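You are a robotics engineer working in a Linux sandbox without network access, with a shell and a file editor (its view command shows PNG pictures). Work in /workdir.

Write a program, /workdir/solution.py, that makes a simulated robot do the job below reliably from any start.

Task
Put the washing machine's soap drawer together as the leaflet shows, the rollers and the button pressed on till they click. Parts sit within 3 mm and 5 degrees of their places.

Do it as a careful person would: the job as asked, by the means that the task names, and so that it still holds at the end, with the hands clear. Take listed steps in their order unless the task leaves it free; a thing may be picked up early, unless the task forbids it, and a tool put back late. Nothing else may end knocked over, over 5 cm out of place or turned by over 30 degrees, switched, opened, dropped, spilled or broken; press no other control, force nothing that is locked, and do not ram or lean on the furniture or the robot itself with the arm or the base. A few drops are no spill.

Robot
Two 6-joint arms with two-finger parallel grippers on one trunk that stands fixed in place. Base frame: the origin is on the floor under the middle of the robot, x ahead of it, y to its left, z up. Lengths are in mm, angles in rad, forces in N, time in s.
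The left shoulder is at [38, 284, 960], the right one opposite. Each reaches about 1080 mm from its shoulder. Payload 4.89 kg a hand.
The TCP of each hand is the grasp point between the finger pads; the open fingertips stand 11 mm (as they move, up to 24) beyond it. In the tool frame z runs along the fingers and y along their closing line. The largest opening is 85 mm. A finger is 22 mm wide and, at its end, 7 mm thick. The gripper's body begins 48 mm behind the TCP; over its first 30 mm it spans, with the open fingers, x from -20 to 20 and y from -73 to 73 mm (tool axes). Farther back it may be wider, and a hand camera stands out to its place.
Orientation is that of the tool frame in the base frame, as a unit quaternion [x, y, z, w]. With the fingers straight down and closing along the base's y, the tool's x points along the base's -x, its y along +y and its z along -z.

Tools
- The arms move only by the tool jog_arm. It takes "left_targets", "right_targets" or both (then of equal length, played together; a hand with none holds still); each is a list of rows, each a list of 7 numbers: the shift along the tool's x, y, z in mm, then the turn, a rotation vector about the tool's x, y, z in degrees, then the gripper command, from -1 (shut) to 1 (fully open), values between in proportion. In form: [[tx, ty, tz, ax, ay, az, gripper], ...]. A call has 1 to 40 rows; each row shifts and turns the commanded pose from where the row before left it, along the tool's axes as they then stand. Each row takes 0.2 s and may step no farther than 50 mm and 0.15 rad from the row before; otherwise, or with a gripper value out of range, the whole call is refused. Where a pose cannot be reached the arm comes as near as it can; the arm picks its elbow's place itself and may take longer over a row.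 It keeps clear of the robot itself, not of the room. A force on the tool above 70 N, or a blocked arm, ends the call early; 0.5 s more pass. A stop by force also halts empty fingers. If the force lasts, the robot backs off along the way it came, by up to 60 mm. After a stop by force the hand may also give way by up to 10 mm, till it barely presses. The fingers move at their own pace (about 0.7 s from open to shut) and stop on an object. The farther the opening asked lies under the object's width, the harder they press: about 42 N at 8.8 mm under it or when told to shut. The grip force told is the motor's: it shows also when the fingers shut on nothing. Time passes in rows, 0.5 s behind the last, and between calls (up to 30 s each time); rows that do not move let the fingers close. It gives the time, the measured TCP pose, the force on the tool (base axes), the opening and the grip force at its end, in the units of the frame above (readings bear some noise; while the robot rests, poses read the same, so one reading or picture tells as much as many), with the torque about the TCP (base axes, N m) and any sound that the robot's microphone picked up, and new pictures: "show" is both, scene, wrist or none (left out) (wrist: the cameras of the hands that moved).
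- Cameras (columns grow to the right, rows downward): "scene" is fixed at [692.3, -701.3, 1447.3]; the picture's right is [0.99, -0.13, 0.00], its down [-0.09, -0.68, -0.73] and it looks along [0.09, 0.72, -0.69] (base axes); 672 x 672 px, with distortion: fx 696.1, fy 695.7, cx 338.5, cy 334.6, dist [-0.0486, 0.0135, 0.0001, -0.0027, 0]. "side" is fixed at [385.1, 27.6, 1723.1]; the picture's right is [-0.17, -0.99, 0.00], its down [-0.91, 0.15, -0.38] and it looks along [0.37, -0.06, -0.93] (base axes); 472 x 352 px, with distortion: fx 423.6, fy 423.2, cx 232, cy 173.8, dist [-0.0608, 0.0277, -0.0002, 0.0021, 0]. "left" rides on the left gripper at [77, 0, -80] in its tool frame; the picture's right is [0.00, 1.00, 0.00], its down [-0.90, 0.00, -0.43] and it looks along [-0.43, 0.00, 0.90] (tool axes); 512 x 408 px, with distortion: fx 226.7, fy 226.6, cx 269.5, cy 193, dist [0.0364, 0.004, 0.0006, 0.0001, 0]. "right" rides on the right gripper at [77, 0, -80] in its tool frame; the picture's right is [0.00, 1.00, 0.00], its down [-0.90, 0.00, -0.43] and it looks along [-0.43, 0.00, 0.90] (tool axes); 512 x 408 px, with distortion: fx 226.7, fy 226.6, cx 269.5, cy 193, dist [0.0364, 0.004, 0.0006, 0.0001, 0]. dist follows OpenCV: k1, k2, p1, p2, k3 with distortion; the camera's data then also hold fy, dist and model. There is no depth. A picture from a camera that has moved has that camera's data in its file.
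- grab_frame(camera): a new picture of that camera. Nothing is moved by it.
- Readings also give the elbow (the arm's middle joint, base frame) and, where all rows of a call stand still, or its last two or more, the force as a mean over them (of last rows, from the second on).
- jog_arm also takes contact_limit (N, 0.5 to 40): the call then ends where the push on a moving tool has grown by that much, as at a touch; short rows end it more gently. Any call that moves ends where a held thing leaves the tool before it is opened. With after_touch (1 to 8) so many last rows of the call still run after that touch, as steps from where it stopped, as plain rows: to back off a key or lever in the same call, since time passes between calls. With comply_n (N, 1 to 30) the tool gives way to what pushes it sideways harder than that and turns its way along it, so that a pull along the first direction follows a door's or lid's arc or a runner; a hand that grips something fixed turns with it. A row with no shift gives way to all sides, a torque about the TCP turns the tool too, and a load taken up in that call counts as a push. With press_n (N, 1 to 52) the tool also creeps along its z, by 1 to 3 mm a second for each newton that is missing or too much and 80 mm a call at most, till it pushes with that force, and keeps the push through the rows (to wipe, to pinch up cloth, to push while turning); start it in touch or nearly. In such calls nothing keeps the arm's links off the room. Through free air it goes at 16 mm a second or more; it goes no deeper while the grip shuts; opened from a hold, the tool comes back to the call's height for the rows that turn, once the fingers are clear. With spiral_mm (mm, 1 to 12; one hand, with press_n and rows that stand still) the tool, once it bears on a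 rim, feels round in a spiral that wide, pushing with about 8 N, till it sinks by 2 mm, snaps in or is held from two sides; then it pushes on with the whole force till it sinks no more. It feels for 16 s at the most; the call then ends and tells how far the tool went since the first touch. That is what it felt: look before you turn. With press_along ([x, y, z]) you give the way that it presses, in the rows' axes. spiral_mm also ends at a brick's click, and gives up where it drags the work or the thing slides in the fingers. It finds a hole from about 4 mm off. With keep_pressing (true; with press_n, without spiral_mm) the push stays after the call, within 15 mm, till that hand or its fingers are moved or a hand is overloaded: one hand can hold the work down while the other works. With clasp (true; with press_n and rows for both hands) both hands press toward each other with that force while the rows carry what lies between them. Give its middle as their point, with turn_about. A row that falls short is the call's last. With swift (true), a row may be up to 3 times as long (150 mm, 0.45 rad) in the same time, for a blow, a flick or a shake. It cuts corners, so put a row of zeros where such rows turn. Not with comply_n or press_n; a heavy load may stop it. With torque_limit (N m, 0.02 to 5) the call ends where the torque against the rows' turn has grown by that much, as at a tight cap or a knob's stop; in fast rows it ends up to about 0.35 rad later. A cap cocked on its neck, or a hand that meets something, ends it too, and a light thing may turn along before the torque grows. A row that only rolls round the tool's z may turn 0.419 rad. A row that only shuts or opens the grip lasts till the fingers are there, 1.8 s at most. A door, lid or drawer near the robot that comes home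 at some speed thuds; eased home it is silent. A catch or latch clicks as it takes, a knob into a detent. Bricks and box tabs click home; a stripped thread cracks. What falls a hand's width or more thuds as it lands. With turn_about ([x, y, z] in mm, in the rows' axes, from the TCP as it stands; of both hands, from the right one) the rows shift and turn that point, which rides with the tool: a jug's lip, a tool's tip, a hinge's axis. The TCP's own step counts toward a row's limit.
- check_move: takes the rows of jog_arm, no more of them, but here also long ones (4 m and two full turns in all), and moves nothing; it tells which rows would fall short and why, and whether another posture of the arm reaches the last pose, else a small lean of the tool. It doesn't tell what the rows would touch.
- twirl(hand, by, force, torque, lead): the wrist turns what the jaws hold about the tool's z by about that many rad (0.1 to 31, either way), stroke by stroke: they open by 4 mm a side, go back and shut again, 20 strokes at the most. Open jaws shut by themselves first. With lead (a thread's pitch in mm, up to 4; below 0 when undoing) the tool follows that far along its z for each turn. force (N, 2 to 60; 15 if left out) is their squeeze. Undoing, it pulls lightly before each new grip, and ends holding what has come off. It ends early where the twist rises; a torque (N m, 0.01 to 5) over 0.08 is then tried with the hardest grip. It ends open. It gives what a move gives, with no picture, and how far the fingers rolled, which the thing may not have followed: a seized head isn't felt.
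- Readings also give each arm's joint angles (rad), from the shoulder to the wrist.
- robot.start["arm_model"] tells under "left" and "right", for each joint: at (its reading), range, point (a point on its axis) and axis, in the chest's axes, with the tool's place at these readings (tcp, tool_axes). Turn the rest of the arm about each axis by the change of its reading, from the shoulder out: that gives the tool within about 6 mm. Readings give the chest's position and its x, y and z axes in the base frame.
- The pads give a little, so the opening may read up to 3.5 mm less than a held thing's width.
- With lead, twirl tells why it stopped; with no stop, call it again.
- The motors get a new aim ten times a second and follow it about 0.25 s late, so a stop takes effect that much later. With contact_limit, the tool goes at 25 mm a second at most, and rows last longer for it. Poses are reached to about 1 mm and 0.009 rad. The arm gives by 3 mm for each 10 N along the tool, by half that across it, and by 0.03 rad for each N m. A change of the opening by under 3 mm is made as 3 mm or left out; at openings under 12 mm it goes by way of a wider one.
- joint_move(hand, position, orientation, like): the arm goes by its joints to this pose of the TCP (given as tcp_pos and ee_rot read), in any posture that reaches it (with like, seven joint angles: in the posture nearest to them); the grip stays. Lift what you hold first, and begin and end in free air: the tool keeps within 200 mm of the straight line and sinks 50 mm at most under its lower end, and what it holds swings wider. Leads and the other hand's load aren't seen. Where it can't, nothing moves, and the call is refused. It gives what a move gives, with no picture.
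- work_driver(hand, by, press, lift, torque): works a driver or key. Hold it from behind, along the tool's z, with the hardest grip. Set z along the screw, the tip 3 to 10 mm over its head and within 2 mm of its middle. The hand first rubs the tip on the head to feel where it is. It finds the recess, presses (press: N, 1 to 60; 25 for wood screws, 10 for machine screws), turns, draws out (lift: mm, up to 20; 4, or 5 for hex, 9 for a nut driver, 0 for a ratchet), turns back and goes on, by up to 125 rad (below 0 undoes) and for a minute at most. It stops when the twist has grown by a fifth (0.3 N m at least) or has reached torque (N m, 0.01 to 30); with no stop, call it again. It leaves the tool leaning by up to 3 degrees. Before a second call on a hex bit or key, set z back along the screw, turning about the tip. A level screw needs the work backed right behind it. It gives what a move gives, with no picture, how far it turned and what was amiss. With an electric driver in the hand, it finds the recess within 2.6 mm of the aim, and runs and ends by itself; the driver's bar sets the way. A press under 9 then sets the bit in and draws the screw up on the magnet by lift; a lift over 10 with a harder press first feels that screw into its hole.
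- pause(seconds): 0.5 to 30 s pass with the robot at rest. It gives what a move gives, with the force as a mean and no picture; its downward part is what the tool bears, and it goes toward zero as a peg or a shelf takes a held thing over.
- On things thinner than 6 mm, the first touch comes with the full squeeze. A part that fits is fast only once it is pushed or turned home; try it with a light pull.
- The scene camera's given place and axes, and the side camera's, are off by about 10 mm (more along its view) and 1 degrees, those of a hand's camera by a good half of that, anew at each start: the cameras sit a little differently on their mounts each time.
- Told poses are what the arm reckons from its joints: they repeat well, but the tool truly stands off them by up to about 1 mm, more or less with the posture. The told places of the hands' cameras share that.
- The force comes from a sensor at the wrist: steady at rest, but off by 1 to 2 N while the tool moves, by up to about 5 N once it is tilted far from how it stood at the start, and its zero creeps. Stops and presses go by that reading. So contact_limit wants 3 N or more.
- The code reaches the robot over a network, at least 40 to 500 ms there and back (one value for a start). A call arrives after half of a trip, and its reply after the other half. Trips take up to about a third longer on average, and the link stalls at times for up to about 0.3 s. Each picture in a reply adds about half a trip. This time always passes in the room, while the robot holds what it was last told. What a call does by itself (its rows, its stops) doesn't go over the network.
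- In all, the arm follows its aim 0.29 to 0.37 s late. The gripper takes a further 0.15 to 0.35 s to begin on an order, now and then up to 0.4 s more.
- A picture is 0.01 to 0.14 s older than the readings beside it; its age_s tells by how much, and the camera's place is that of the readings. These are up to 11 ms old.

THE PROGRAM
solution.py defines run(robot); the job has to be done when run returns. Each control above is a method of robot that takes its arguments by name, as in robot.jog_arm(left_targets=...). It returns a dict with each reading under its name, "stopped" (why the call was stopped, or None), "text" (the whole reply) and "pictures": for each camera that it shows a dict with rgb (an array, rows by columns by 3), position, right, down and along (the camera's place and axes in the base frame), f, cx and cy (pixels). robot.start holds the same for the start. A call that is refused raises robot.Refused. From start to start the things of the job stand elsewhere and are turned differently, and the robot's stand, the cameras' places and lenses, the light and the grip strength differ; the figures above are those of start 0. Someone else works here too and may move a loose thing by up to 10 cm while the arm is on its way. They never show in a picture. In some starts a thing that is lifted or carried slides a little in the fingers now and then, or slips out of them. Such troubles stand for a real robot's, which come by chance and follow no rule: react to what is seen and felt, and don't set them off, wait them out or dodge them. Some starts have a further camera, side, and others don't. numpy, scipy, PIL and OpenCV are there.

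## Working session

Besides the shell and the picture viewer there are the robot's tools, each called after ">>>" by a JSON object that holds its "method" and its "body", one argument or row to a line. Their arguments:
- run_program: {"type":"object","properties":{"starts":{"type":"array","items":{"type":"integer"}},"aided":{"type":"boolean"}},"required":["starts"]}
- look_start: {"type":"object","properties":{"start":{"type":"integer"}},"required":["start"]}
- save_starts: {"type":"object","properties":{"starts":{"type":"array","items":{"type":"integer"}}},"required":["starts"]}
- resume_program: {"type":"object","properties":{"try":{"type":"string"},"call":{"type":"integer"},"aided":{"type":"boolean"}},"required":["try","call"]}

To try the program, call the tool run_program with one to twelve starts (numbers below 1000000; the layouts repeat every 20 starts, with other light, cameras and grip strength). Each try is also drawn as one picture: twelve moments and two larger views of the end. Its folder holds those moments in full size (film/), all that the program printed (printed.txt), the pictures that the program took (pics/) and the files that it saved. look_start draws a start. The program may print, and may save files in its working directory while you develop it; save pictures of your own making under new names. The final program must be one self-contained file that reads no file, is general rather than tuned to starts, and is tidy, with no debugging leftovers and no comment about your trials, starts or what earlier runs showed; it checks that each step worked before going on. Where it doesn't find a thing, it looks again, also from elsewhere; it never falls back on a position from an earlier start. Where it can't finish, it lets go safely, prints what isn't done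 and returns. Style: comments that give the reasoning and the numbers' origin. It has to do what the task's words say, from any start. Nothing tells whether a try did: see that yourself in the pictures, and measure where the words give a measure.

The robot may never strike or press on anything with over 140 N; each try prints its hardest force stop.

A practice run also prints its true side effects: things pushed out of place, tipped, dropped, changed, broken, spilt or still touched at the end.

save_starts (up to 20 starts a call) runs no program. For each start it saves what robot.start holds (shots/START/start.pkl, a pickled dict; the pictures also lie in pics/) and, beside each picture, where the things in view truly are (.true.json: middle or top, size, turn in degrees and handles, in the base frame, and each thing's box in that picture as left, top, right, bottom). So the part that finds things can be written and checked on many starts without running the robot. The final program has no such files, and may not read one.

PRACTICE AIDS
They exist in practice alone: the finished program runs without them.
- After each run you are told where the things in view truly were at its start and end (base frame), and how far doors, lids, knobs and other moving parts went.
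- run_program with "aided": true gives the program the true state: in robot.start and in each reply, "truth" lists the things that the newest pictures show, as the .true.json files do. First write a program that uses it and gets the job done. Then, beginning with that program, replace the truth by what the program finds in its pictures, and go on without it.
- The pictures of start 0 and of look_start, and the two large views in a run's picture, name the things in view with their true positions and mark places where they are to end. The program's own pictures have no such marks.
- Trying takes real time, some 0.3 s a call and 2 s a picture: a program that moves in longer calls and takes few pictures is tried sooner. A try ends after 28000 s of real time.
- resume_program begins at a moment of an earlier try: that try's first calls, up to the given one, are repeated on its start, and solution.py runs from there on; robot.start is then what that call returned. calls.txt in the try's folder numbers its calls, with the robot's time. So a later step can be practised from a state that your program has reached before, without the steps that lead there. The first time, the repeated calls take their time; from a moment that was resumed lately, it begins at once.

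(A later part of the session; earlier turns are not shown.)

```bash
cd /workdir && ls && wc -l src/*.py && cat mk.sh dbg.py exp5.py lg.sh
```

```text
P12.pkl
ba.py
body.py
dbg.py
dev.py
dims.py
exp1.py
exp2.py
exp3.py
exp4.py
exp5.py
lay.py
lg.sh
lib0.py
mk.sh
mont.py
ortho.py
pics
runs
shots
solution.py
src
src_v1
start0
sv.py
t1.py
t10.py
t11.py
t2.py
t3.py
t4.py
t5.py
t6.py
t7.py
t8.py
t9.py
tr.py
v
  180 src/a_geom.py
  130 src/b_parts.py
  154 src/c_vision.py
  172 src/d_search.py
  184 src/e_hand.py
  232 src/f_bench.py
  146 src/g_plan.py
  316 src/h_job.py
 1514 total
#!/bin/bash
cat /workdir/src/*.py "$@" > /workdir/solution.py

# ---- development only ----
import pickle, time
np.set_printoptions(precision=2, suppress=True, linewidth=220)
def _f(a):
    if isinstance(a, np.ndarray) and a.shape == (4, 4):
        if a[2, 2] < -0.3: return '<%.1f %.1f %.1f yaw %.1f lean %s>' % (*a[:3, 3], yaw_of(turn(*-lean_of(a)) @ a @ DOWN), lean_of(a)[:2].round(1))
        return '<%.2f %.2f %.2f yaw %.2f rv %s>' % (*a[:3, 3], yaw_of(a), rotvec(a @ turn(0, 0, -yaw_of(a)))[:2])
    if isinstance(a, (float, np.floating)): return '%.2f' % a
    if isinstance(a, (tuple, list)): return '(' + ' '.join(_f(b) for b in a) + ')'
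    return str(a)
VIEWS = []
LOG = open("log.txt", "w")
def note(*a): print('[%d]' % (len(VIEWS) - 1), *[_f(b) for b in a], file=LOG, flush=True)
_vi = View.__init__
def _init(self, picture, hand, tool, width):
    _vi(self, picture, hand, tool, width)
    self.index = len(VIEWS)
    VIEWS.append(dict(picture, hand=hand.name, tcp=tool[:3, 3].copy(), R=tool[:3, :3].copy(), w=width, mount=hand.mount.copy(),
                      truth=hand.reply.get('truth') if hasattr(hand, 'reply') else None))
View.__init__ = _init
def dump(**extra): pickle.dump(dict(views=VIEWS, **extra), open('D.pkl', 'wb'))
class Counting:
    def __init__(s, robot): s._r = robot; s.n = 0; s.start = robot.start; s.Refused = robot.Refused
    def __getattr__(s, name):
        f = getattr(s._r, name)
        def call(*a, **k):
            s.n += 1; return f(*a, **k)
        return call
STATES = {}
def checkpoint(b, tag):
    n = b.hands[0].robot.n
    STATES[n] = dict(tag=tag, hands=[{k: getattr(h, k) for k in ('mount', 'table', 'aim', 'opening')} for h in b.hands], shell=b.shell.pose,
                     parts=[(p.pose, p.fitted) for p in b.parts], trays=b.trays)
    STATES[n]['trays'] = [(s.corners.max(0)[:2], p) for s, p in b.trays]
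    note('checkpoint', n, tag); pickle.dump(STATES, open('S.pkl', 'wb'))
def restore(b, run, n):
    s = pickle.load(open('/workdir/runs/%s/S.pkl' % run, 'rb'))[n]
    for h, d in zip(b.hands, s['hands']): h.__dict__.update(d)
    b.shell.pose = s['shell']; b.trays = [(tray(*c), p) for c, p in s['trays']]
    for p, (pose, f) in zip(b.parts, s['parts']): p.pose, p.fitted = pose, f
    b.hands[0].robot.n = n
RESUME=("011_start12",260)
TEST=9
def run(robot):
    b=Job(Counting(robot));s0=None
    try:
        if RESUME: restore(b,*RESUME)
        else:
            b.survey();s0=b.shell.pose;b.draw_shell_nearer()
        Roller.firm=5
        for p in b.parts[8:]:
            if p.fitted: continue
            checkpoint(b,p.name)
            b.fit_in(p)
    except Trouble as e: print('TROUBLE',e)
    finally:
        dump(mounts={h.name:h.mount for h in b.hands},shell=b.shell.pose,shell0=s0)
#!/bin/bash
sed 's/stopped in row.*tool got/STOP/; s/ None \[\]//; s/ None ()//' /workdir/runs/$1*/log.txt | cut -c1-${2:-200}
```

```bash
cd /workdir && cat src/a_geom.py src/b_parts.py
```

```text
import collections
import itertools
import math

import cv2
import numpy as np
from scipy.optimize import least_squares
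from scipy.spatial import ConvexHull
from scipy.spatial.transform import Rotation

# ---------------------------------------------------------------------------
# Poses are 4 x 4 matrices; lengths are in mm and angles in degrees.
# ---------------------------------------------------------------------------

UP = np.array([0.0, 0.0, 1.0])


def shift(x=0.0, y=0.0, z=0.0):
    pose = np.eye(4)
    pose[:3, 3] = x, y, z
    return pose


def turn(x=0.0, y=0.0, z=0.0):
    """A turn by the rotation vector (x, y, z)."""
    pose = np.eye(4)
    pose[:3, :3] = Rotation.from_rotvec([x, y, z], degrees=True).as_matrix()
    return pose


def inv(pose):
    return np.linalg.inv(pose)


def apply(pose, points):
    return np.asarray(points, float) @ pose[:3, :3].T + pose[:3, 3]


def rotvec(matrix):
    return Rotation.from_matrix(matrix[:3, :3]).as_rotvec(degrees=True)


def yaw_of(pose):
    return math.degrees(math.atan2(pose[1, 0] - pose[0, 1], pose[0, 0] + pose[1, 1]))


def tilt_of(pose):
    return math.degrees(math.acos(np.clip(pose[2, 2], -1, 1)))


def nudged(pose, step, pivot):
    """The pose turned by step[3:] about the pivot and shifted by step[:3], in outer axes."""
    return shift(*(pivot + step[:3])) @ turn(*step[3:]) @ shift(*-pivot) @ pose


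def step_between(start, end, point):
    """The step for nudged() that takes start to end; the pivot is this point of the body."""
    return np.r_[apply(end, point) - apply(start, point), rotvec(end @ inv(start))]


def unit(vectors):
    vectors = np.asarray(vectors, float)
    return vectors / np.maximum(np.linalg.norm(vectors, axis=-1, keepdims=True), 1e-9)


# ---------------------------------------------------------------------------
# Shapes: unions of convex solids, with points sampled along their edges
# ---------------------------------------------------------------------------

def box(xs, ys, zs):
    return np.array(list(itertools.product(xs, ys, zs)), float)


def ring(radius, z, x=0.0, y=0.0, count=32):
    angles = np.arange(count) * 2 * np.pi / count
    return np.c_[x + radius * np.cos(angles), y + radius * np.sin(angles), np.full(count, z)]


def lathe(*profile, x=0.0, y=0.0, count=32):
    """An upright round solid through these (radius, height) pairs."""
    return np.vstack([ring(radius, z, x, y, count) for radius, z in profile])


def rounded(xs, ys, zs, radius):
    """A box with rounded edges."""
    angles = np.radians(np.arange(-78.75, 90, 22.5))
    ball = apply(turn(z=11.25), lathe(*zip(np.cos(angles), np.sin(angles)), count=16))
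    core = box(*[(low + radius, high - radius) for low, high in (xs, ys, zs)])
    return (core[:, None] + ball * radius / ball.max(0)).reshape(-1, 3)


def rectangle(xs, ys, z):
    return np.array([[xs[0], ys[0], z], [xs[1], ys[0], z], [xs[1], ys[1], z], [xs[0], ys[1], z]], float)


def mirrored(*solids, axis=1):
    """The solids together with their mirror images."""
    return list(solids) + [solid * np.where(np.arange(3) == axis, -1, 1) for solid in solids]


def along(start, end, spacing):
    count = max(1, round(np.linalg.norm(end - start) / spacing))
    return start + (np.arange(count)[:, None] + 0.5) / count * (end - start)


class Shape:
    """Convex solids, each given by its corners, and flat marks (holes, labels) as closed outlines."""

    def __init__(self, solids, marks=(), spacing=2.5, sharp_foot=True):
        hulls = [ConvexHull(corners) for corners in solids]
        self.planes = [np.unique(hull.equations.round(5), axis=0) for hull in hulls]
        self.corners = np.vstack(solids)
        self.middle = (self.corners.min(0) + self.corners.max(0)) / 2
        self.radius = np.linalg.norm(self.corners - self.middle, axis=1).max()
        edges, skin = [], []
        for hull in hulls:
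            for facet, neighbours in enumerate(hull.neighbors):
                corners, normal = hull.points[hull.simplices[facet]], hull.equations[facet, :3]
                skin += self._cover(corners, normal, 2 * spacing)
                for opposite, other in enumerate(neighbours):
                    other_normal = hull.equations[other, :3]
                    if other > facet and normal @ other_normal < 0.9999:
                        start, end = np.delete(corners, opposite, 0)
                        edges += [(point, unit(end - start), normal, other_normal)
                                  for point in along(start, end, spacing)]
        # Where solids join there is no edge to see: a real one has air on three sides.
        edges = np.array(edges)
        point, first, second = edges[:, 0], edges[:, 2], edges[:, 3]
        out, across = unit(first + second), unit(first - second)
        for side in (out, out + 0.3 * across, out - 0.3 * across, across + 0.05 * out, -across + 0.05 * out):
            edges[self.depth(point + 0.3 * side) > -0.001] = np.nan
        edges = list(edges[np.isfinite(edges).all((1, 2)) & (sharp_foot | (edges[:, 0, 2] > 0.1))])
        for outline, normal in marks:
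            for start, end in zip(outline, np.roll(outline, -1, 0)):
                edges += [(point, unit(end - start), normal, normal) for point in along(start, end, spacing)]
        self.points, self.tangents, self.first, self.second = np.array(edges, float).transpose(1, 0, 2)
        bend = (self.first * self.second).sum(1)
        self.is_mark = bend > 0.9999
        self.is_smooth = (bend > 0.85) & ~self.is_mark  # facets of a round face show only in outline
        skin = np.array(skin)
        skin = skin[self.depth(skin[:, 0] + 0.3 * skin[:, 1]) < 0]
        self.skin, self.skin_normals = skin[:, 0], skin[:, 1]

    @staticmethod
    def _cover(corners, normal, spacing):
        """Points spread evenly over a triangle (by a low-discrepancy sequence), with its normal."""
        sides = corners[1:] - corners[0]
        count = max(1, round(np.linalg.norm(np.cross(*sides)) / 2 / spacing ** 2))
        shares = (0.33 + np.arange(count)[:, None] * [0.7549, 0.5698]) % 1
        shares = np.where(shares.sum(1, keepdims=True) > 1, 1 - shares, shares)
        return [(corners[0] + share @ sides, normal) for share in shares]

    def depth(self, points):
        """How deep each point lies in the shape; below zero, about how far off it is."""
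        return np.max([-(points @ planes[:, :3].T + planes[:, 3]).max(1) for planes in self.planes], 0)

    def hides(self, eye, points, grow=-0.15):
        """Which lines of sight pass through the shape, made fatter by grow."""
        hidden = np.zeros(len(points), bool)
        for planes in self.planes:
            at_eye = planes[:, :3] @ eye + planes[:, 3] - grow
            slope = (points - eye) @ planes[:, :3].T
            crossing = -at_eye / np.where(np.abs(slope) < 1e-9, 1e-9, slope)
            enters = np.where(slope <= -1e-9, crossing, 0).max(1)
            leaves = np.where(slope > -1e-9, crossing, 1).min(1)
            hidden |= np.maximum(enters, 0) < np.minimum(leaves, 1)
        return hidden

    def edges_seen(self, eye):
        """Indices of the edge points that show from this place in the shape's own frame."""
        sight = unit(eye - self.points)
        first, second = (sight * self.first).sum(1), (sight * self.second).sum(1)
        facing = np.where(self.is_smooth, first * second < 0, np.maximum(first, second) > 0.03)
        chosen = np.flatnonzero(facing & (np.abs((sight * self.tangents).sum(1)) < 0.97))
        return chosen[~self.hides(eye, self.points[chosen])]

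    def skin_seen(self, eye):
        chosen = np.flatnonzero((unit(eye - self.skin) * self.skin_normals).sum(1) > 0.2)
        return self.skin[chosen[~self.hides(eye, self.skin[chosen])]]


# ---------------------------------------------------------------------------
# The kit. Sizes were measured in close pictures from the hand cameras. Each frame has its
# origin in the middle of the foot; once assembled, all have x from the drawer's front to its
# rear, y to the left and z up.
# ---------------------------------------------------------------------------

TABLE = 740.0                               # rough height of the bench; each hand measures it anew
FLOOR = 4.0                                 # thickness of the shell's floor and of the trays
POCKETS = {"blue": -50.0, "pink": 36.0}     # x of the pockets with the coloured labels
PINS = ((93.0, 92.0), (93.0, -92.0))        # the rollers' pins
POST = (90.0, 0.0)                          # the button's pin

SHELL = Shape(
    [box((-112, -108), (-82, 82), (0, 50)), box((-108, 112), (-78, 78), (0, FLOOR)),
     box((109, 112), (-78, 78), (0, 40)), lathe((8, 0), (8, 36), x=POST[0]),
     lathe((4, 36), (4, 44.5), x=POST[0], count=16)]
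    + mirrored(box((-108, 112), (75, 78), (0, 40)), box((-108, 112), (22.8, 25.8), (0, 34)),
               box((82, 104), (78, 102), (17, 22)), lathe((4, 22), (4, 33.3), x=93, y=92, count=16))
    + [box((x + side * 28.8, x + side * 31.8), (-23, 23), (0, 26)) for x in POCKETS.values() for side in (-1, 1)],
    marks=[(rectangle((x - 22, x + 22), (-17, 17), FLOOR + 0.3), UP) for x in POCKETS.values()],
    spacing=4.0, sharp_foot=False)
INSERT = Shape([box((-28, 28), (-22, 22), (0, 3)), lathe((4, 0), (4, 33), (3, 34), count=16)]
               + mirrored(box((-28, 28), (19, 22), (0, 44))) + mirrored(box((25, 28), (-22, 22), (0, 44)), axis=0))
TUBE = Shape([lathe((8, 0), (8, 58), (6, 60))], spacing=2.0)
COVER = Shape([box((-28, 28), (-22, 22), (7, 13)), box((-24.5, 24.5), (-18.5, 18.5), (0, 7))],
              marks=[(ring(9, 13, count=24), UP), (ring(4.5, 13, 17.5, count=12), UP),
                     (ring(4.5, 13, -17.5, count=12), UP)])
PLATE = Shape([box((-2, 2), (-24, 24), (0, 36)), box((-2, 2), (-11, 11), (0, 56))], spacing=2.0)
ROLLER = Shape([lathe((8.9, 0), (8.9, 13), (7, 15))], spacing=2.0)
BUTTON = Shape([lathe((11, 0), (11, 14), (9, 16))], spacing=2.0)
PANEL = Shape([rounded((-10.5, 1.5), (-96, 96), (0, 68), 3), box((1, 7), (-87, 87), (50, 53))]
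              + mirrored(box((1, 11), (83, 87), (0, 53)), box((7, 11), (79, 87), (0, 53))), spacing=4.0)


def tray(x, y):
    """A tray with these half sizes; its rim is 3 mm thick and 12 mm high."""
    return Shape([box((-x, x), (-y, y), (0, FLOOR))] + mirrored(box((-x, x), (y - 3, y), (0, 12)))
                 + mirrored(box((x - 3, x), (-y, y), (0, 12)), axis=0), spacing=20.0)


X, Y = np.eye(3)[:2]
ROUND = 24  # the fold of round things


class Thing:
    """Something on the bench.

    fold: it looks the same after any of so many equal turns about its z.
    pinches: where it can be held, as (point, closing direction, width).
    """
    shape, fold, pinches = None, 1, ()

    def __init__(self, name, colour):
        self.name, self.colour = name, colour
        self.turns = [turn(z=360 * k / self.fold) for k in range(self.fold)]
        self.pose = None


class Shell(Thing):
    shape, pinches = SHELL, [((-110, 0, 50), X, 4)]


class Part(Thing):
    """A part that goes straight down onto its seat, a pose in its host's frame.

    Heights above the seat: at 'entry' its foot is level with the first thing it has to pass, below
    'guided' it is past every rim that it could stand on, and from 'spare' down it may be let go.
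    firm: the push (N) that the fingers' friction passes on to it.
    presses: where the fingertips can press on it, as (point, closing direction, opening).
    """
    entry = guided = spare = 0
    firm, presses, clicks = 16, (), False

    def __init__(self, name, colour, host, seat):
        super().__init__(name, colour)
        self.host, self.seat = host, seat
        self.fitted = self.clicked = False

    @property
    def home(self):
        return self.host.pose @ self.seat


class Insert(Part):
    shape, fold, entry, guided, spare, firm = INSERT, 2, 30, 20.8, 10, 27
    pinches = [((0, 0, 38), Y, 44), ((0, 0, 38), X, 56)]
    presses = [((0, 0, 44), Y, 34), ((0, 0, 44), X, 46)]


class Tube(Part):
    shape, fold, entry, guided, spare = TUBE, ROUND, 38, 24, 15
    pinches, presses = [((0, 0, 54), Y, 16)], [((0, 0, 60), Y, 0)]


class Cover(Part):
    shape, fold, entry, guided, spare = COVER, 2, 29, 5.5, 5
    pinches = [((0, 0, 10), Y, 44), ((0, 0, 10), X, 56)]
    presses = [((0, 0, 13), Y, 26), ((0, 0, 13), X, 34)]


class Plate(Part):
    shape, fold, entry, guided, spare = PLATE, 2, 36, 22, 10
    pinches, presses = [((0, 0, 50), X, 4)], [((0, 0, 56), Y, 0), ((0, 0, 56), X, 0)]


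class Roller(Part):
    shape, fold, entry, guided, clicks = ROLLER, ROUND, 12, 8, True
    pinches, presses = [((0, 0, 10), Y, 18)], [((0, 0, 15), Y, 0)]


class Button(Part):
    shape, fold, entry, guided, clicks = BUTTON, ROUND, 9, 5.5, True
    pinches, presses = [((0, 0, 10), Y, 22)], [((0, 0, 16), Y, 0)]


class Panel(Part):
    shape, entry, guided, spare = PANEL, 50, 45, 10
    pinches, presses = [((-4.5, 0, 62), X, 12)], [((-4.5, 0, 68), Y, 0), ((-4.5, 0, 68), X, 0)]


def leaflet_order(shell):
    """The parts in the order of the leaflet's steps."""
    inserts = [Insert(colour + " insert", colour, shell, shift(POCKETS[colour], 0, FLOOR)) for colour in ("pink", "blue")]
    return (inserts
            + [Tube("tube in the " + insert.name, "white", insert, shift(z=6)) for insert in inserts]
            + [Cover(insert.colour + " cover", insert.colour, insert, shift(z=37)) for insert in inserts]
            + [Plate("comb", "grey", shell, shift(-18, -50.4, FLOOR)), Plate("flap", "blue", shell, shift(32, 50.4, FLOOR))]
            + [Roller(side + " roller", "black", shell, shift(*pin, 22)) for side, pin in zip(("left", "right"), PINS)]
            + [Button("button", "orange", shell, shift(*POST, 36)), Panel("panel", "white", shell, shift(x=-114.3))])
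```

```bash
cd /workdir && cat src/c_vision.py src/d_search.py
```

```text
# ---------------------------------------------------------------------------
# Seeing
# ---------------------------------------------------------------------------

def tip_of(width):
    """How far the fingertips stand beyond the TCP: they swing on 57 mm links, 11 (open) to 24."""
    return 24 - 57 + math.sqrt(57 ** 2 - (width / 2 - 6.3) ** 2)


def hand_solids(width):
    """The gripper at this opening, in the tool frame: tapered pads, knuckles and body."""
    inner, tip = width / 2, tip_of(width)
    pad = np.vstack([box((-11, 11), (inner, inner + 7), (tip,)), box((-11, 11), (inner, inner + 15), (tip - 38,))])
    knuckle = np.vstack([box((-14, 14), (inner, inner + 22), (tip - 38,)),
                         box((-20, 20), (0.3 * inner + 4, 0.6 * inner + 48), (-62,))])
    return mirrored(pad, knuckle) + [box((-20, 20), (-0.3 * inner - 61, 0.3 * inner + 61), (-140, -55))]


HAND_SHAPES = {}


def hand_shape(width):
    width = round(width)
    if width not in HAND_SHAPES:
        HAND_SHAPES[width] = Shape(hand_solids(width), spacing=3.0)
    return HAND_SHAPES[width]


class View:
    """A picture from a hand's camera. The hand's mount corrects the camera's told place."""

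    def __init__(self, picture, hand, tool, width):
        self.rgb = picture["rgb"].astype(np.float32)
        self.focal = np.array([picture["f"], picture.get("fy", picture["f"])])
        self.centre = np.array([picture["cx"], picture["cy"]])
        self.dist = picture.get("dist", np.zeros(5))
        self.told = shift(*picture["position"])
        axes = np.c_[picture["right"], picture["down"], picture["along"]]
        self.told[:3, :3] = Rotation.from_matrix(axes).as_matrix()
        self.hand, self.tool, self.width = hand, tool, width
        self.in_the_way = [(hand_shape(width), tool, 1.5)]  # (shape, pose, margin): the gripper and its load

    @property
    def camera(self):
        return self.told @ self.hand.mount

    def project(self, points):
        local = apply(inv(self.camera), points)
        x, y = np.moveaxis(local[..., :2] / np.maximum(local[..., 2:], 1.0), -1, 0)
        k1, k2, p1, p2 = self.dist[:4]
        r2 = np.minimum(x * x + y * y, 9.0)
        scale = 1 + k1 * r2 + k2 * r2 * r2
        return np.stack([x * scale + 2 * p1 * x * y + p2 * (r2 + 2 * x * x),
                         y * scale + 2 * p2 * x * y + p1 * (r2 + 2 * y * y)], -1) * self.focal + self.centre

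    def sample(self, pixels, image=None):
        pixels = np.clip(pixels, -9, 9999).astype(np.float32)
        return cv2.remap(self.rgb if image is None else image, pixels[..., 0], pixels[..., 1],
                         cv2.INTER_LINEAR, borderMode=cv2.BORDER_REPLICATE)

    def shows(self, points, others=()):
        """Which points lie in the picture, behind neither the gripper nor one of the (shape, pose)."""
        pixels = self.project(points)
        seen = ((pixels > 4) & (pixels < np.array(self.rgb.shape[1::-1]) - 5)).all(1)
        eye = self.camera[:3, 3]
        for shape, pose, grow in self.in_the_way + [(*other, -0.15) for other in others]:
            into = inv(pose)
            seen[seen] = ~shape.hides(apply(into, eye), apply(into, points[seen]), grow)
        return seen


def measure_edges(shape, pose, view, reach, others=()):
    """Looks across each visible edge point, reach pixels either way, for the step in colour.

    Returns the points, the directions across them in the picture, how far off each step lies
    and its height.
    """
    eye = apply(inv(pose), view.camera[:3, 3])
    chosen = shape.edges_seen(eye)
    chosen = chosen[view.shows(apply(pose, shape.points[chosen]), others)]
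    if not len(chosen):
        return np.zeros((0, 3)), np.zeros((0, 2)), np.zeros(0), np.zeros(0)
    local, tangents = shape.points[chosen], shape.tangents[chosen]
    points = apply(pose, local)
    pixels = view.project(points)
    lengthwise = unit(view.project(apply(pose, local + 0.1 * tangents)) - pixels)
    across = lengthwise[:, ::-1] * [1, -1]

    # The light comes from above, so an upward face is brighter than the wall or gap beside it.
    # That tells apart the two sides of a thin wall, which lie only a few pixels from each other.
    first, second, up = shape.first[chosen], shape.second[chosen], pose[2, :3]
    swap = (second @ up > first @ up)[:, None]
    upper, lower = np.where(swap, second, first), np.where(swap, first, second)
    inward = upper * (upper * lower).sum(1, keepdims=True) - lower
    bright_side = np.sign(((view.project(apply(pose, local + 0.1 * inward)) - pixels) * across).sum(1))
    over_wall = (unit(eye - local) * lower).sum(1) > 0.1
    over_self = shape.hides(eye, local + 60 * unit(local - eye) - 0.6 * unit(inward))
    bright_side *= (upper @ up > 0.9) & ~shape.is_mark[chosen] & ~shape.is_smooth[chosen] & (over_wall | over_self)

    offsets = np.arange(-reach - 1.5, reach + 1.6, 0.5)
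    line = pixels[:, None] + offsets[:, None] * across[:, None]
    profile = sum(view.sample(line + k * lengthwise[:, None]) for k in (-1, 0, 1)) / 3
    slope = (profile[:, 4:] - profile[:, :-4] + 2 * (profile[:, 3:-1] - profile[:, 1:-3])) / 4
    offsets = offsets[2:-2]
    height = np.linalg.norm(slope, axis=2)
    height[slope.sum(2) * bright_side[:, None] < 0] = 0
    before, middle, after = height[:, :-2], height[:, 1:-1], height[:, 2:]
    merit = np.where((middle >= before) & (middle > after), np.sqrt(middle), 0) / (1 + (offsets[1:-1] / reach) ** 2)
    rows, best = np.arange(len(merit)), merit.argmax(1)
    before, middle, after = before[rows, best], middle[rows, best], after[rows, best]
    fraction = 0.5 * (after - before) / np.maximum(2 * middle - before - after, 1e-6)
    return points, across, offsets[1:-1][best] + 0.5 * np.clip(fraction, -1, 1), middle * (merit[rows, best] > 0)


class Fit:
    """A pose fitted to edges.

    sigma gives how far the pose may stray from the guess: in mm along, then in degrees about,
    the given axes. quality is the share of the visible edge points that were found in place.
    """

    def __init__(self, shape, guess, views, sigma, reaches=(5, 3, 2), others=(), axes=np.eye(3), prior=None):
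        spin = np.kron(np.eye(2), axes)
        stiffness = spin @ np.diag(1 / np.square(sigma)) @ spin.T
        prior = guess if prior is None else prior
        self.pose, self.quality, self.count = guess, 0.0, 0
        self.information = np.zeros((6, 6))
        for reach in np.repeat(reaches, 2):
            pivot = apply(self.pose, shape.middle)
            slopes, misses, heights = [], [], []
            for view in views:
                points, across, miss, height = measure_edges(shape, self.pose, view, reach, others)
                moves = np.stack([view.project(points + 0.1 * axis) - view.project(points) for axis in np.eye(3)], 1)
                per_mm = (moves * across[:, None]).sum(2) / 0.1
                slopes.append(np.c_[per_mm, np.radians(np.cross(points - pivot, per_mm))])
                misses.append(miss)
                heights.append(height)
            slopes, misses, heights = np.vstack(slopes), np.concatenate(misses), np.concatenate(heights)
            if len(misses) < 10:
                self.quality, self.count = 0.0, 0
                return
            strayed = step_between(prior, self.pose, shape.middle)
            step = np.zeros(6)
            for _ in range(4):
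                # Neighbouring points err alike, so each counts as if it were a pixel off.
                left = misses - slopes @ step
                weights = np.clip((heights - 2) / 12, 0, 1) / (1 + (left / (0.25 * reach)) ** 2)
                self.information = slopes.T @ (slopes * weights[:, None])
                step = np.linalg.solve(self.information + stiffness, slopes.T @ (weights * misses) - stiffness @ strayed)
            self.pose = nudged(self.pose, step, pivot)
            self.count = len(misses)
            self.quality = float(np.mean((np.abs(misses - slopes @ step) < 0.9) & (heights > 5)))


def ramp(values, low, high):
    return np.clip((values - low) / (high - low), 0, 1)


def colour_share(rgb, colour):
    """From 0 to 1, how well pixels suit a colour. The bands are wide, as light and cameras vary."""
    hsv = cv2.cvtColor(rgb.reshape(-1, 1, 3) / np.float32(255), cv2.COLOR_RGB2HSV).reshape(rgb.shape)
    hue, saturation, value = np.moveaxis(hsv, -1, 0)

    def near(middle, width):
        return ramp(np.abs((hue - middle + 180) % 360 - 180), width + 10, width)

    if colour == "blue":
        return near(212, 18) * ramp(saturation, 0.18, 0.32)
    if colour == "pink":
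        return near(332, 22) * ramp(saturation, 0.06, 0.16)
    if colour == "orange":
        return near(30, 18) * ramp(saturation, 0.35, 0.6) * ramp(value, 0.2, 0.4)
    if colour == "green":
        return near(135, 30) * ramp(saturation, 0.1, 0.22)
    if colour == "black":
        return ramp(value, 0.62, 0.42) * ramp(saturation * value, 0.14, 0.08)
    if colour == "grey":
        return ramp(saturation, 0.32, 0.2) * ramp(value, 0.1, 0.2) * ramp(value, 0.95, 0.8)
    return ramp(saturation * value, 0.22, 0.13) * ramp(saturation, 0.4, 0.28) * ramp(value, 0.25, 0.45)


DIRECTIONS = 8


def evidence(views, colour, xs, ys, z):
    """The views laid onto the plane at height z: a map for each edge direction, and one of colour.

    Only what really lies at that height falls on the same spot from every viewpoint.
    """
    grid = np.stack(np.broadcast_arrays(xs[None, :], ys[:, None], z), -1)
    total = np.zeros((DIRECTIONS + 1, *grid.shape[:2]), np.float32)
    seen_by = np.full(grid.shape[:2], 0.2, np.float32)
    for view in views:
        coarse = grid[::3, ::3]
        seen = view.shows(coarse.reshape(-1, 3)).reshape(coarse.shape[:2]).astype(np.float32)
        if not seen.any():
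            continue
        seen = cv2.resize(seen, grid.shape[1::-1])
        flat = view.sample(view.project(grid), cv2.GaussianBlur(view.rgb, (0, 0), 0.6))
        dx, dy = cv2.Sobel(flat, -1, 1, 0) / 4, cv2.Sobel(flat, -1, 0, 1) / 4
        xx, yy, xy = (dx * dx).sum(2), (dy * dy).sum(2), (dx * dy).sum(2)
        strength = ramp(np.sqrt(xx + yy), 8, 45) / (xx + yy + 1e-6)
        for k in range(DIRECTIONS):
            double = 2 * np.pi * k / DIRECTIONS
            agreement = np.maximum((yy - xx) * math.cos(double) - 2 * xy * math.sin(double), 0)
            total[k] += seen * cv2.GaussianBlur(strength * agreement ** 2 / (xx + yy + 1e-6), (3, 3), 0.6)
        total[-1] += seen * colour_share(flat, colour)
        seen_by += seen
    return total / seen_by


def candidates(shape, colour, rest, yaws, views, area, count, taken=()):
    """The best matches of the shape's outline from above, lying as in rest, within (x0, x1, y0, y1).

    The ground that the (shape, pose) in taken stand on is left out.
    """
    cell = 1.5 if shape.radius < 60 else 2.5
    into = inv(rest)
    eye = apply(into, apply(rest, shape.middle) + 600 * UP)
    chosen = shape.edges_seen(eye)
    chosen = chosen[np.abs(shape.tangents[chosen] @ rest[2, :3]) < 0.3]
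    chosen = chosen[::max(1, len(chosen) // 90)]
    edges, tangents = apply(rest, shape.points[chosen]), shape.tangents[chosen] @ rest[:3, :3].T
    skin = apply(rest, shape.skin_seen(eye))
    skin = skin[::max(1, len(skin) // 20)]
    # The colour should stop at the outline, so it counts against a match a little way outside.
    corners, outward = apply(rest, shape.corners), ring(1, 0, count=16)
    outside = corners[(corners @ outward.T).argmax(0)] + 9 * outward
    outside[:, 2] = corners[:, 2].max()
    points = np.vstack([edges, skin, outside])
    weights = np.concatenate([np.full(len(group), share / len(group))
                              for group, share in ((edges, 0.65), (skin, 0.35), (outside, -0.35))])

    margin = int(np.hypot(*points[:, :2].T).max() / cell) + 2
    xs = np.arange(area[0] - margin * cell, area[1] + (margin + 1) * cell, cell)
    ys = np.arange(area[2] - margin * cell, area[3] + (margin + 1) * cell, cell)
    top = points[:, 2].max()
    levels, level = np.unique(top - 4 * np.round((top - points[:, 2]) / 4), return_inverse=True)
    maps = [evidence(views, colour, xs, ys, z) for z in levels]
    rows, columns = len(ys) - 2 * margin, len(xs) - 2 * margin
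    best, best_yaw = np.zeros((rows, columns), np.float32), np.zeros((rows, columns))
    for yaw in yaws:
        cells = np.round(apply(turn(z=yaw), points)[:, :2] / cell).astype(int) + margin
        angles = np.arctan2(tangents[:, 1], tangents[:, 0]) + math.radians(yaw)
        channels = np.r_[np.round(angles / np.pi * DIRECTIONS).astype(int) % DIRECTIONS, np.full(len(points) - len(edges), -1)]
        score = np.zeros_like(best)
        for (column, row), k, channel, weight in zip(cells, level, channels, weights):
            score += np.float32(weight) * maps[k][channel, row:row + rows, column:column + columns]
        best_yaw[score > best] = yaw
        best = np.maximum(best, score)
    for other, pose in taken:
        outline = (apply(pose, other.corners)[:, :2] - [xs[margin], ys[margin]]) / cell
        outline = cv2.convexHull(outline.round().astype(np.int32))
        cv2.polylines(cv2.fillConvexPoly(best, outline, 0), [outline], True, 0, int(14 / cell))
    found = []
    for _ in range(count):
        row, column = np.unravel_index(best.argmax(), best.shape)
        if best[row, column] < 0.15:
            break
        found.append(shift(xs[column + margin], ys[row + margin]) @ turn(z=best_yaw[row, column]) @ rest)
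        cv2.circle(best, (int(column), int(row)), int(12 / cell), 0, -1)
    return found


def find_trays(views, area, table):
    """(shape, pose) of the big green rectangles."""
    xs, ys = np.arange(area[0] - 60, area[1] + 60, 2.0), np.arange(area[2] - 60, area[3] + 60, 2.0)
    green = (evidence(views, "green", xs, ys, table + 10)[-1] > 0.25).astype(np.uint8)
    green = cv2.morphologyEx(cv2.medianBlur(green, 3), cv2.MORPH_CLOSE, np.ones((5, 5)))
    trays = []
    for outline in cv2.findContours(green, cv2.RETR_EXTERNAL, cv2.CHAIN_APPROX_NONE)[0]:
        middle, size, angle = cv2.minAreaRect((outline[:, 0] * 2 + [xs[0], ys[0]]).astype(np.float32))
        if min(size) > 150:
            trays.append((tray(size[0] / 2 + 1, size[1] / 2 + 1), shift(*middle, table) @ turn(z=angle)))
    return trays


def colour_match(shape, colour, pose, views, others=()):
    """How well the shape's visible faces have the colour."""
    shares = []
    for view in views:
        points = apply(pose, shape.skin_seen(apply(inv(pose), view.camera[:3, 3])))
        points = points[view.shows(points, others)]
        if len(points):
            shares.append(colour_share(view.sample(view.project(points)[None]), colour)[0])
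    return float(np.concatenate(shares).mean()) if shares else 0.0


def surround_match(shape, colour, pose, views):
    """How much of the ground just outside the shape's outline has the colour too."""
    shares = [np.zeros(1)]
    for view in views:
        outline = cv2.convexHull(view.project(apply(pose, shape.corners)).round().astype(np.int32))
        band = cv2.polylines(np.zeros(view.rgb.shape[:2], np.uint8), [outline], True, 1, 13)
        cv2.polylines(cv2.fillConvexPoly(band, outline, 0), [outline], True, 0, 5)
        if band.any():
            shares.append(colour_share(view.rgb[band > 0], colour))
    return float(np.concatenate(shares).mean())


def solve_mount(hand, sightings):
    """Sets the hand's camera mount from (view, shell pose in that camera's frame) pairs.

    The shell stands still and level, so the right mount is the one under which all sightings
    agree. Returns the shell's pose and by how much (mm) each sighting is left in disagreement.
    """
    view, local = sightings[-1]
    rough = view.camera @ local

    def unpack(x):
        return shift(*x[:3]) @ turn(*x[3:6]), shift(*x[6:9]) @ turn(z=x[9])

    def disagreements(x):
        mount, shell = unpack(x)
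        return np.array([step_between(shell, view.told @ mount @ local, SHELL.middle) for view, local in sightings])

    def residuals(x):
        # A sighting is good to about 0.3 mm and 0.1 degrees; a mount is off by some mm and under a degree.
        return np.r_[(disagreements(x) / [0.3, 0.3, 0.3, 0.1, 0.1, 0.05]).ravel(), x[:6] / [6, 6, 10, 0.7, 0.7, 0.7]]

    start = np.r_[hand.mount[:3, 3], rotvec(hand.mount), rough[:3, 3], yaw_of(rough)]
    solution = least_squares(residuals, start, loss="soft_l1").x
    hand.mount, shell = unpack(solution)
    return shell, np.linalg.norm(disagreements(solution)[:, :3], axis=1)
```

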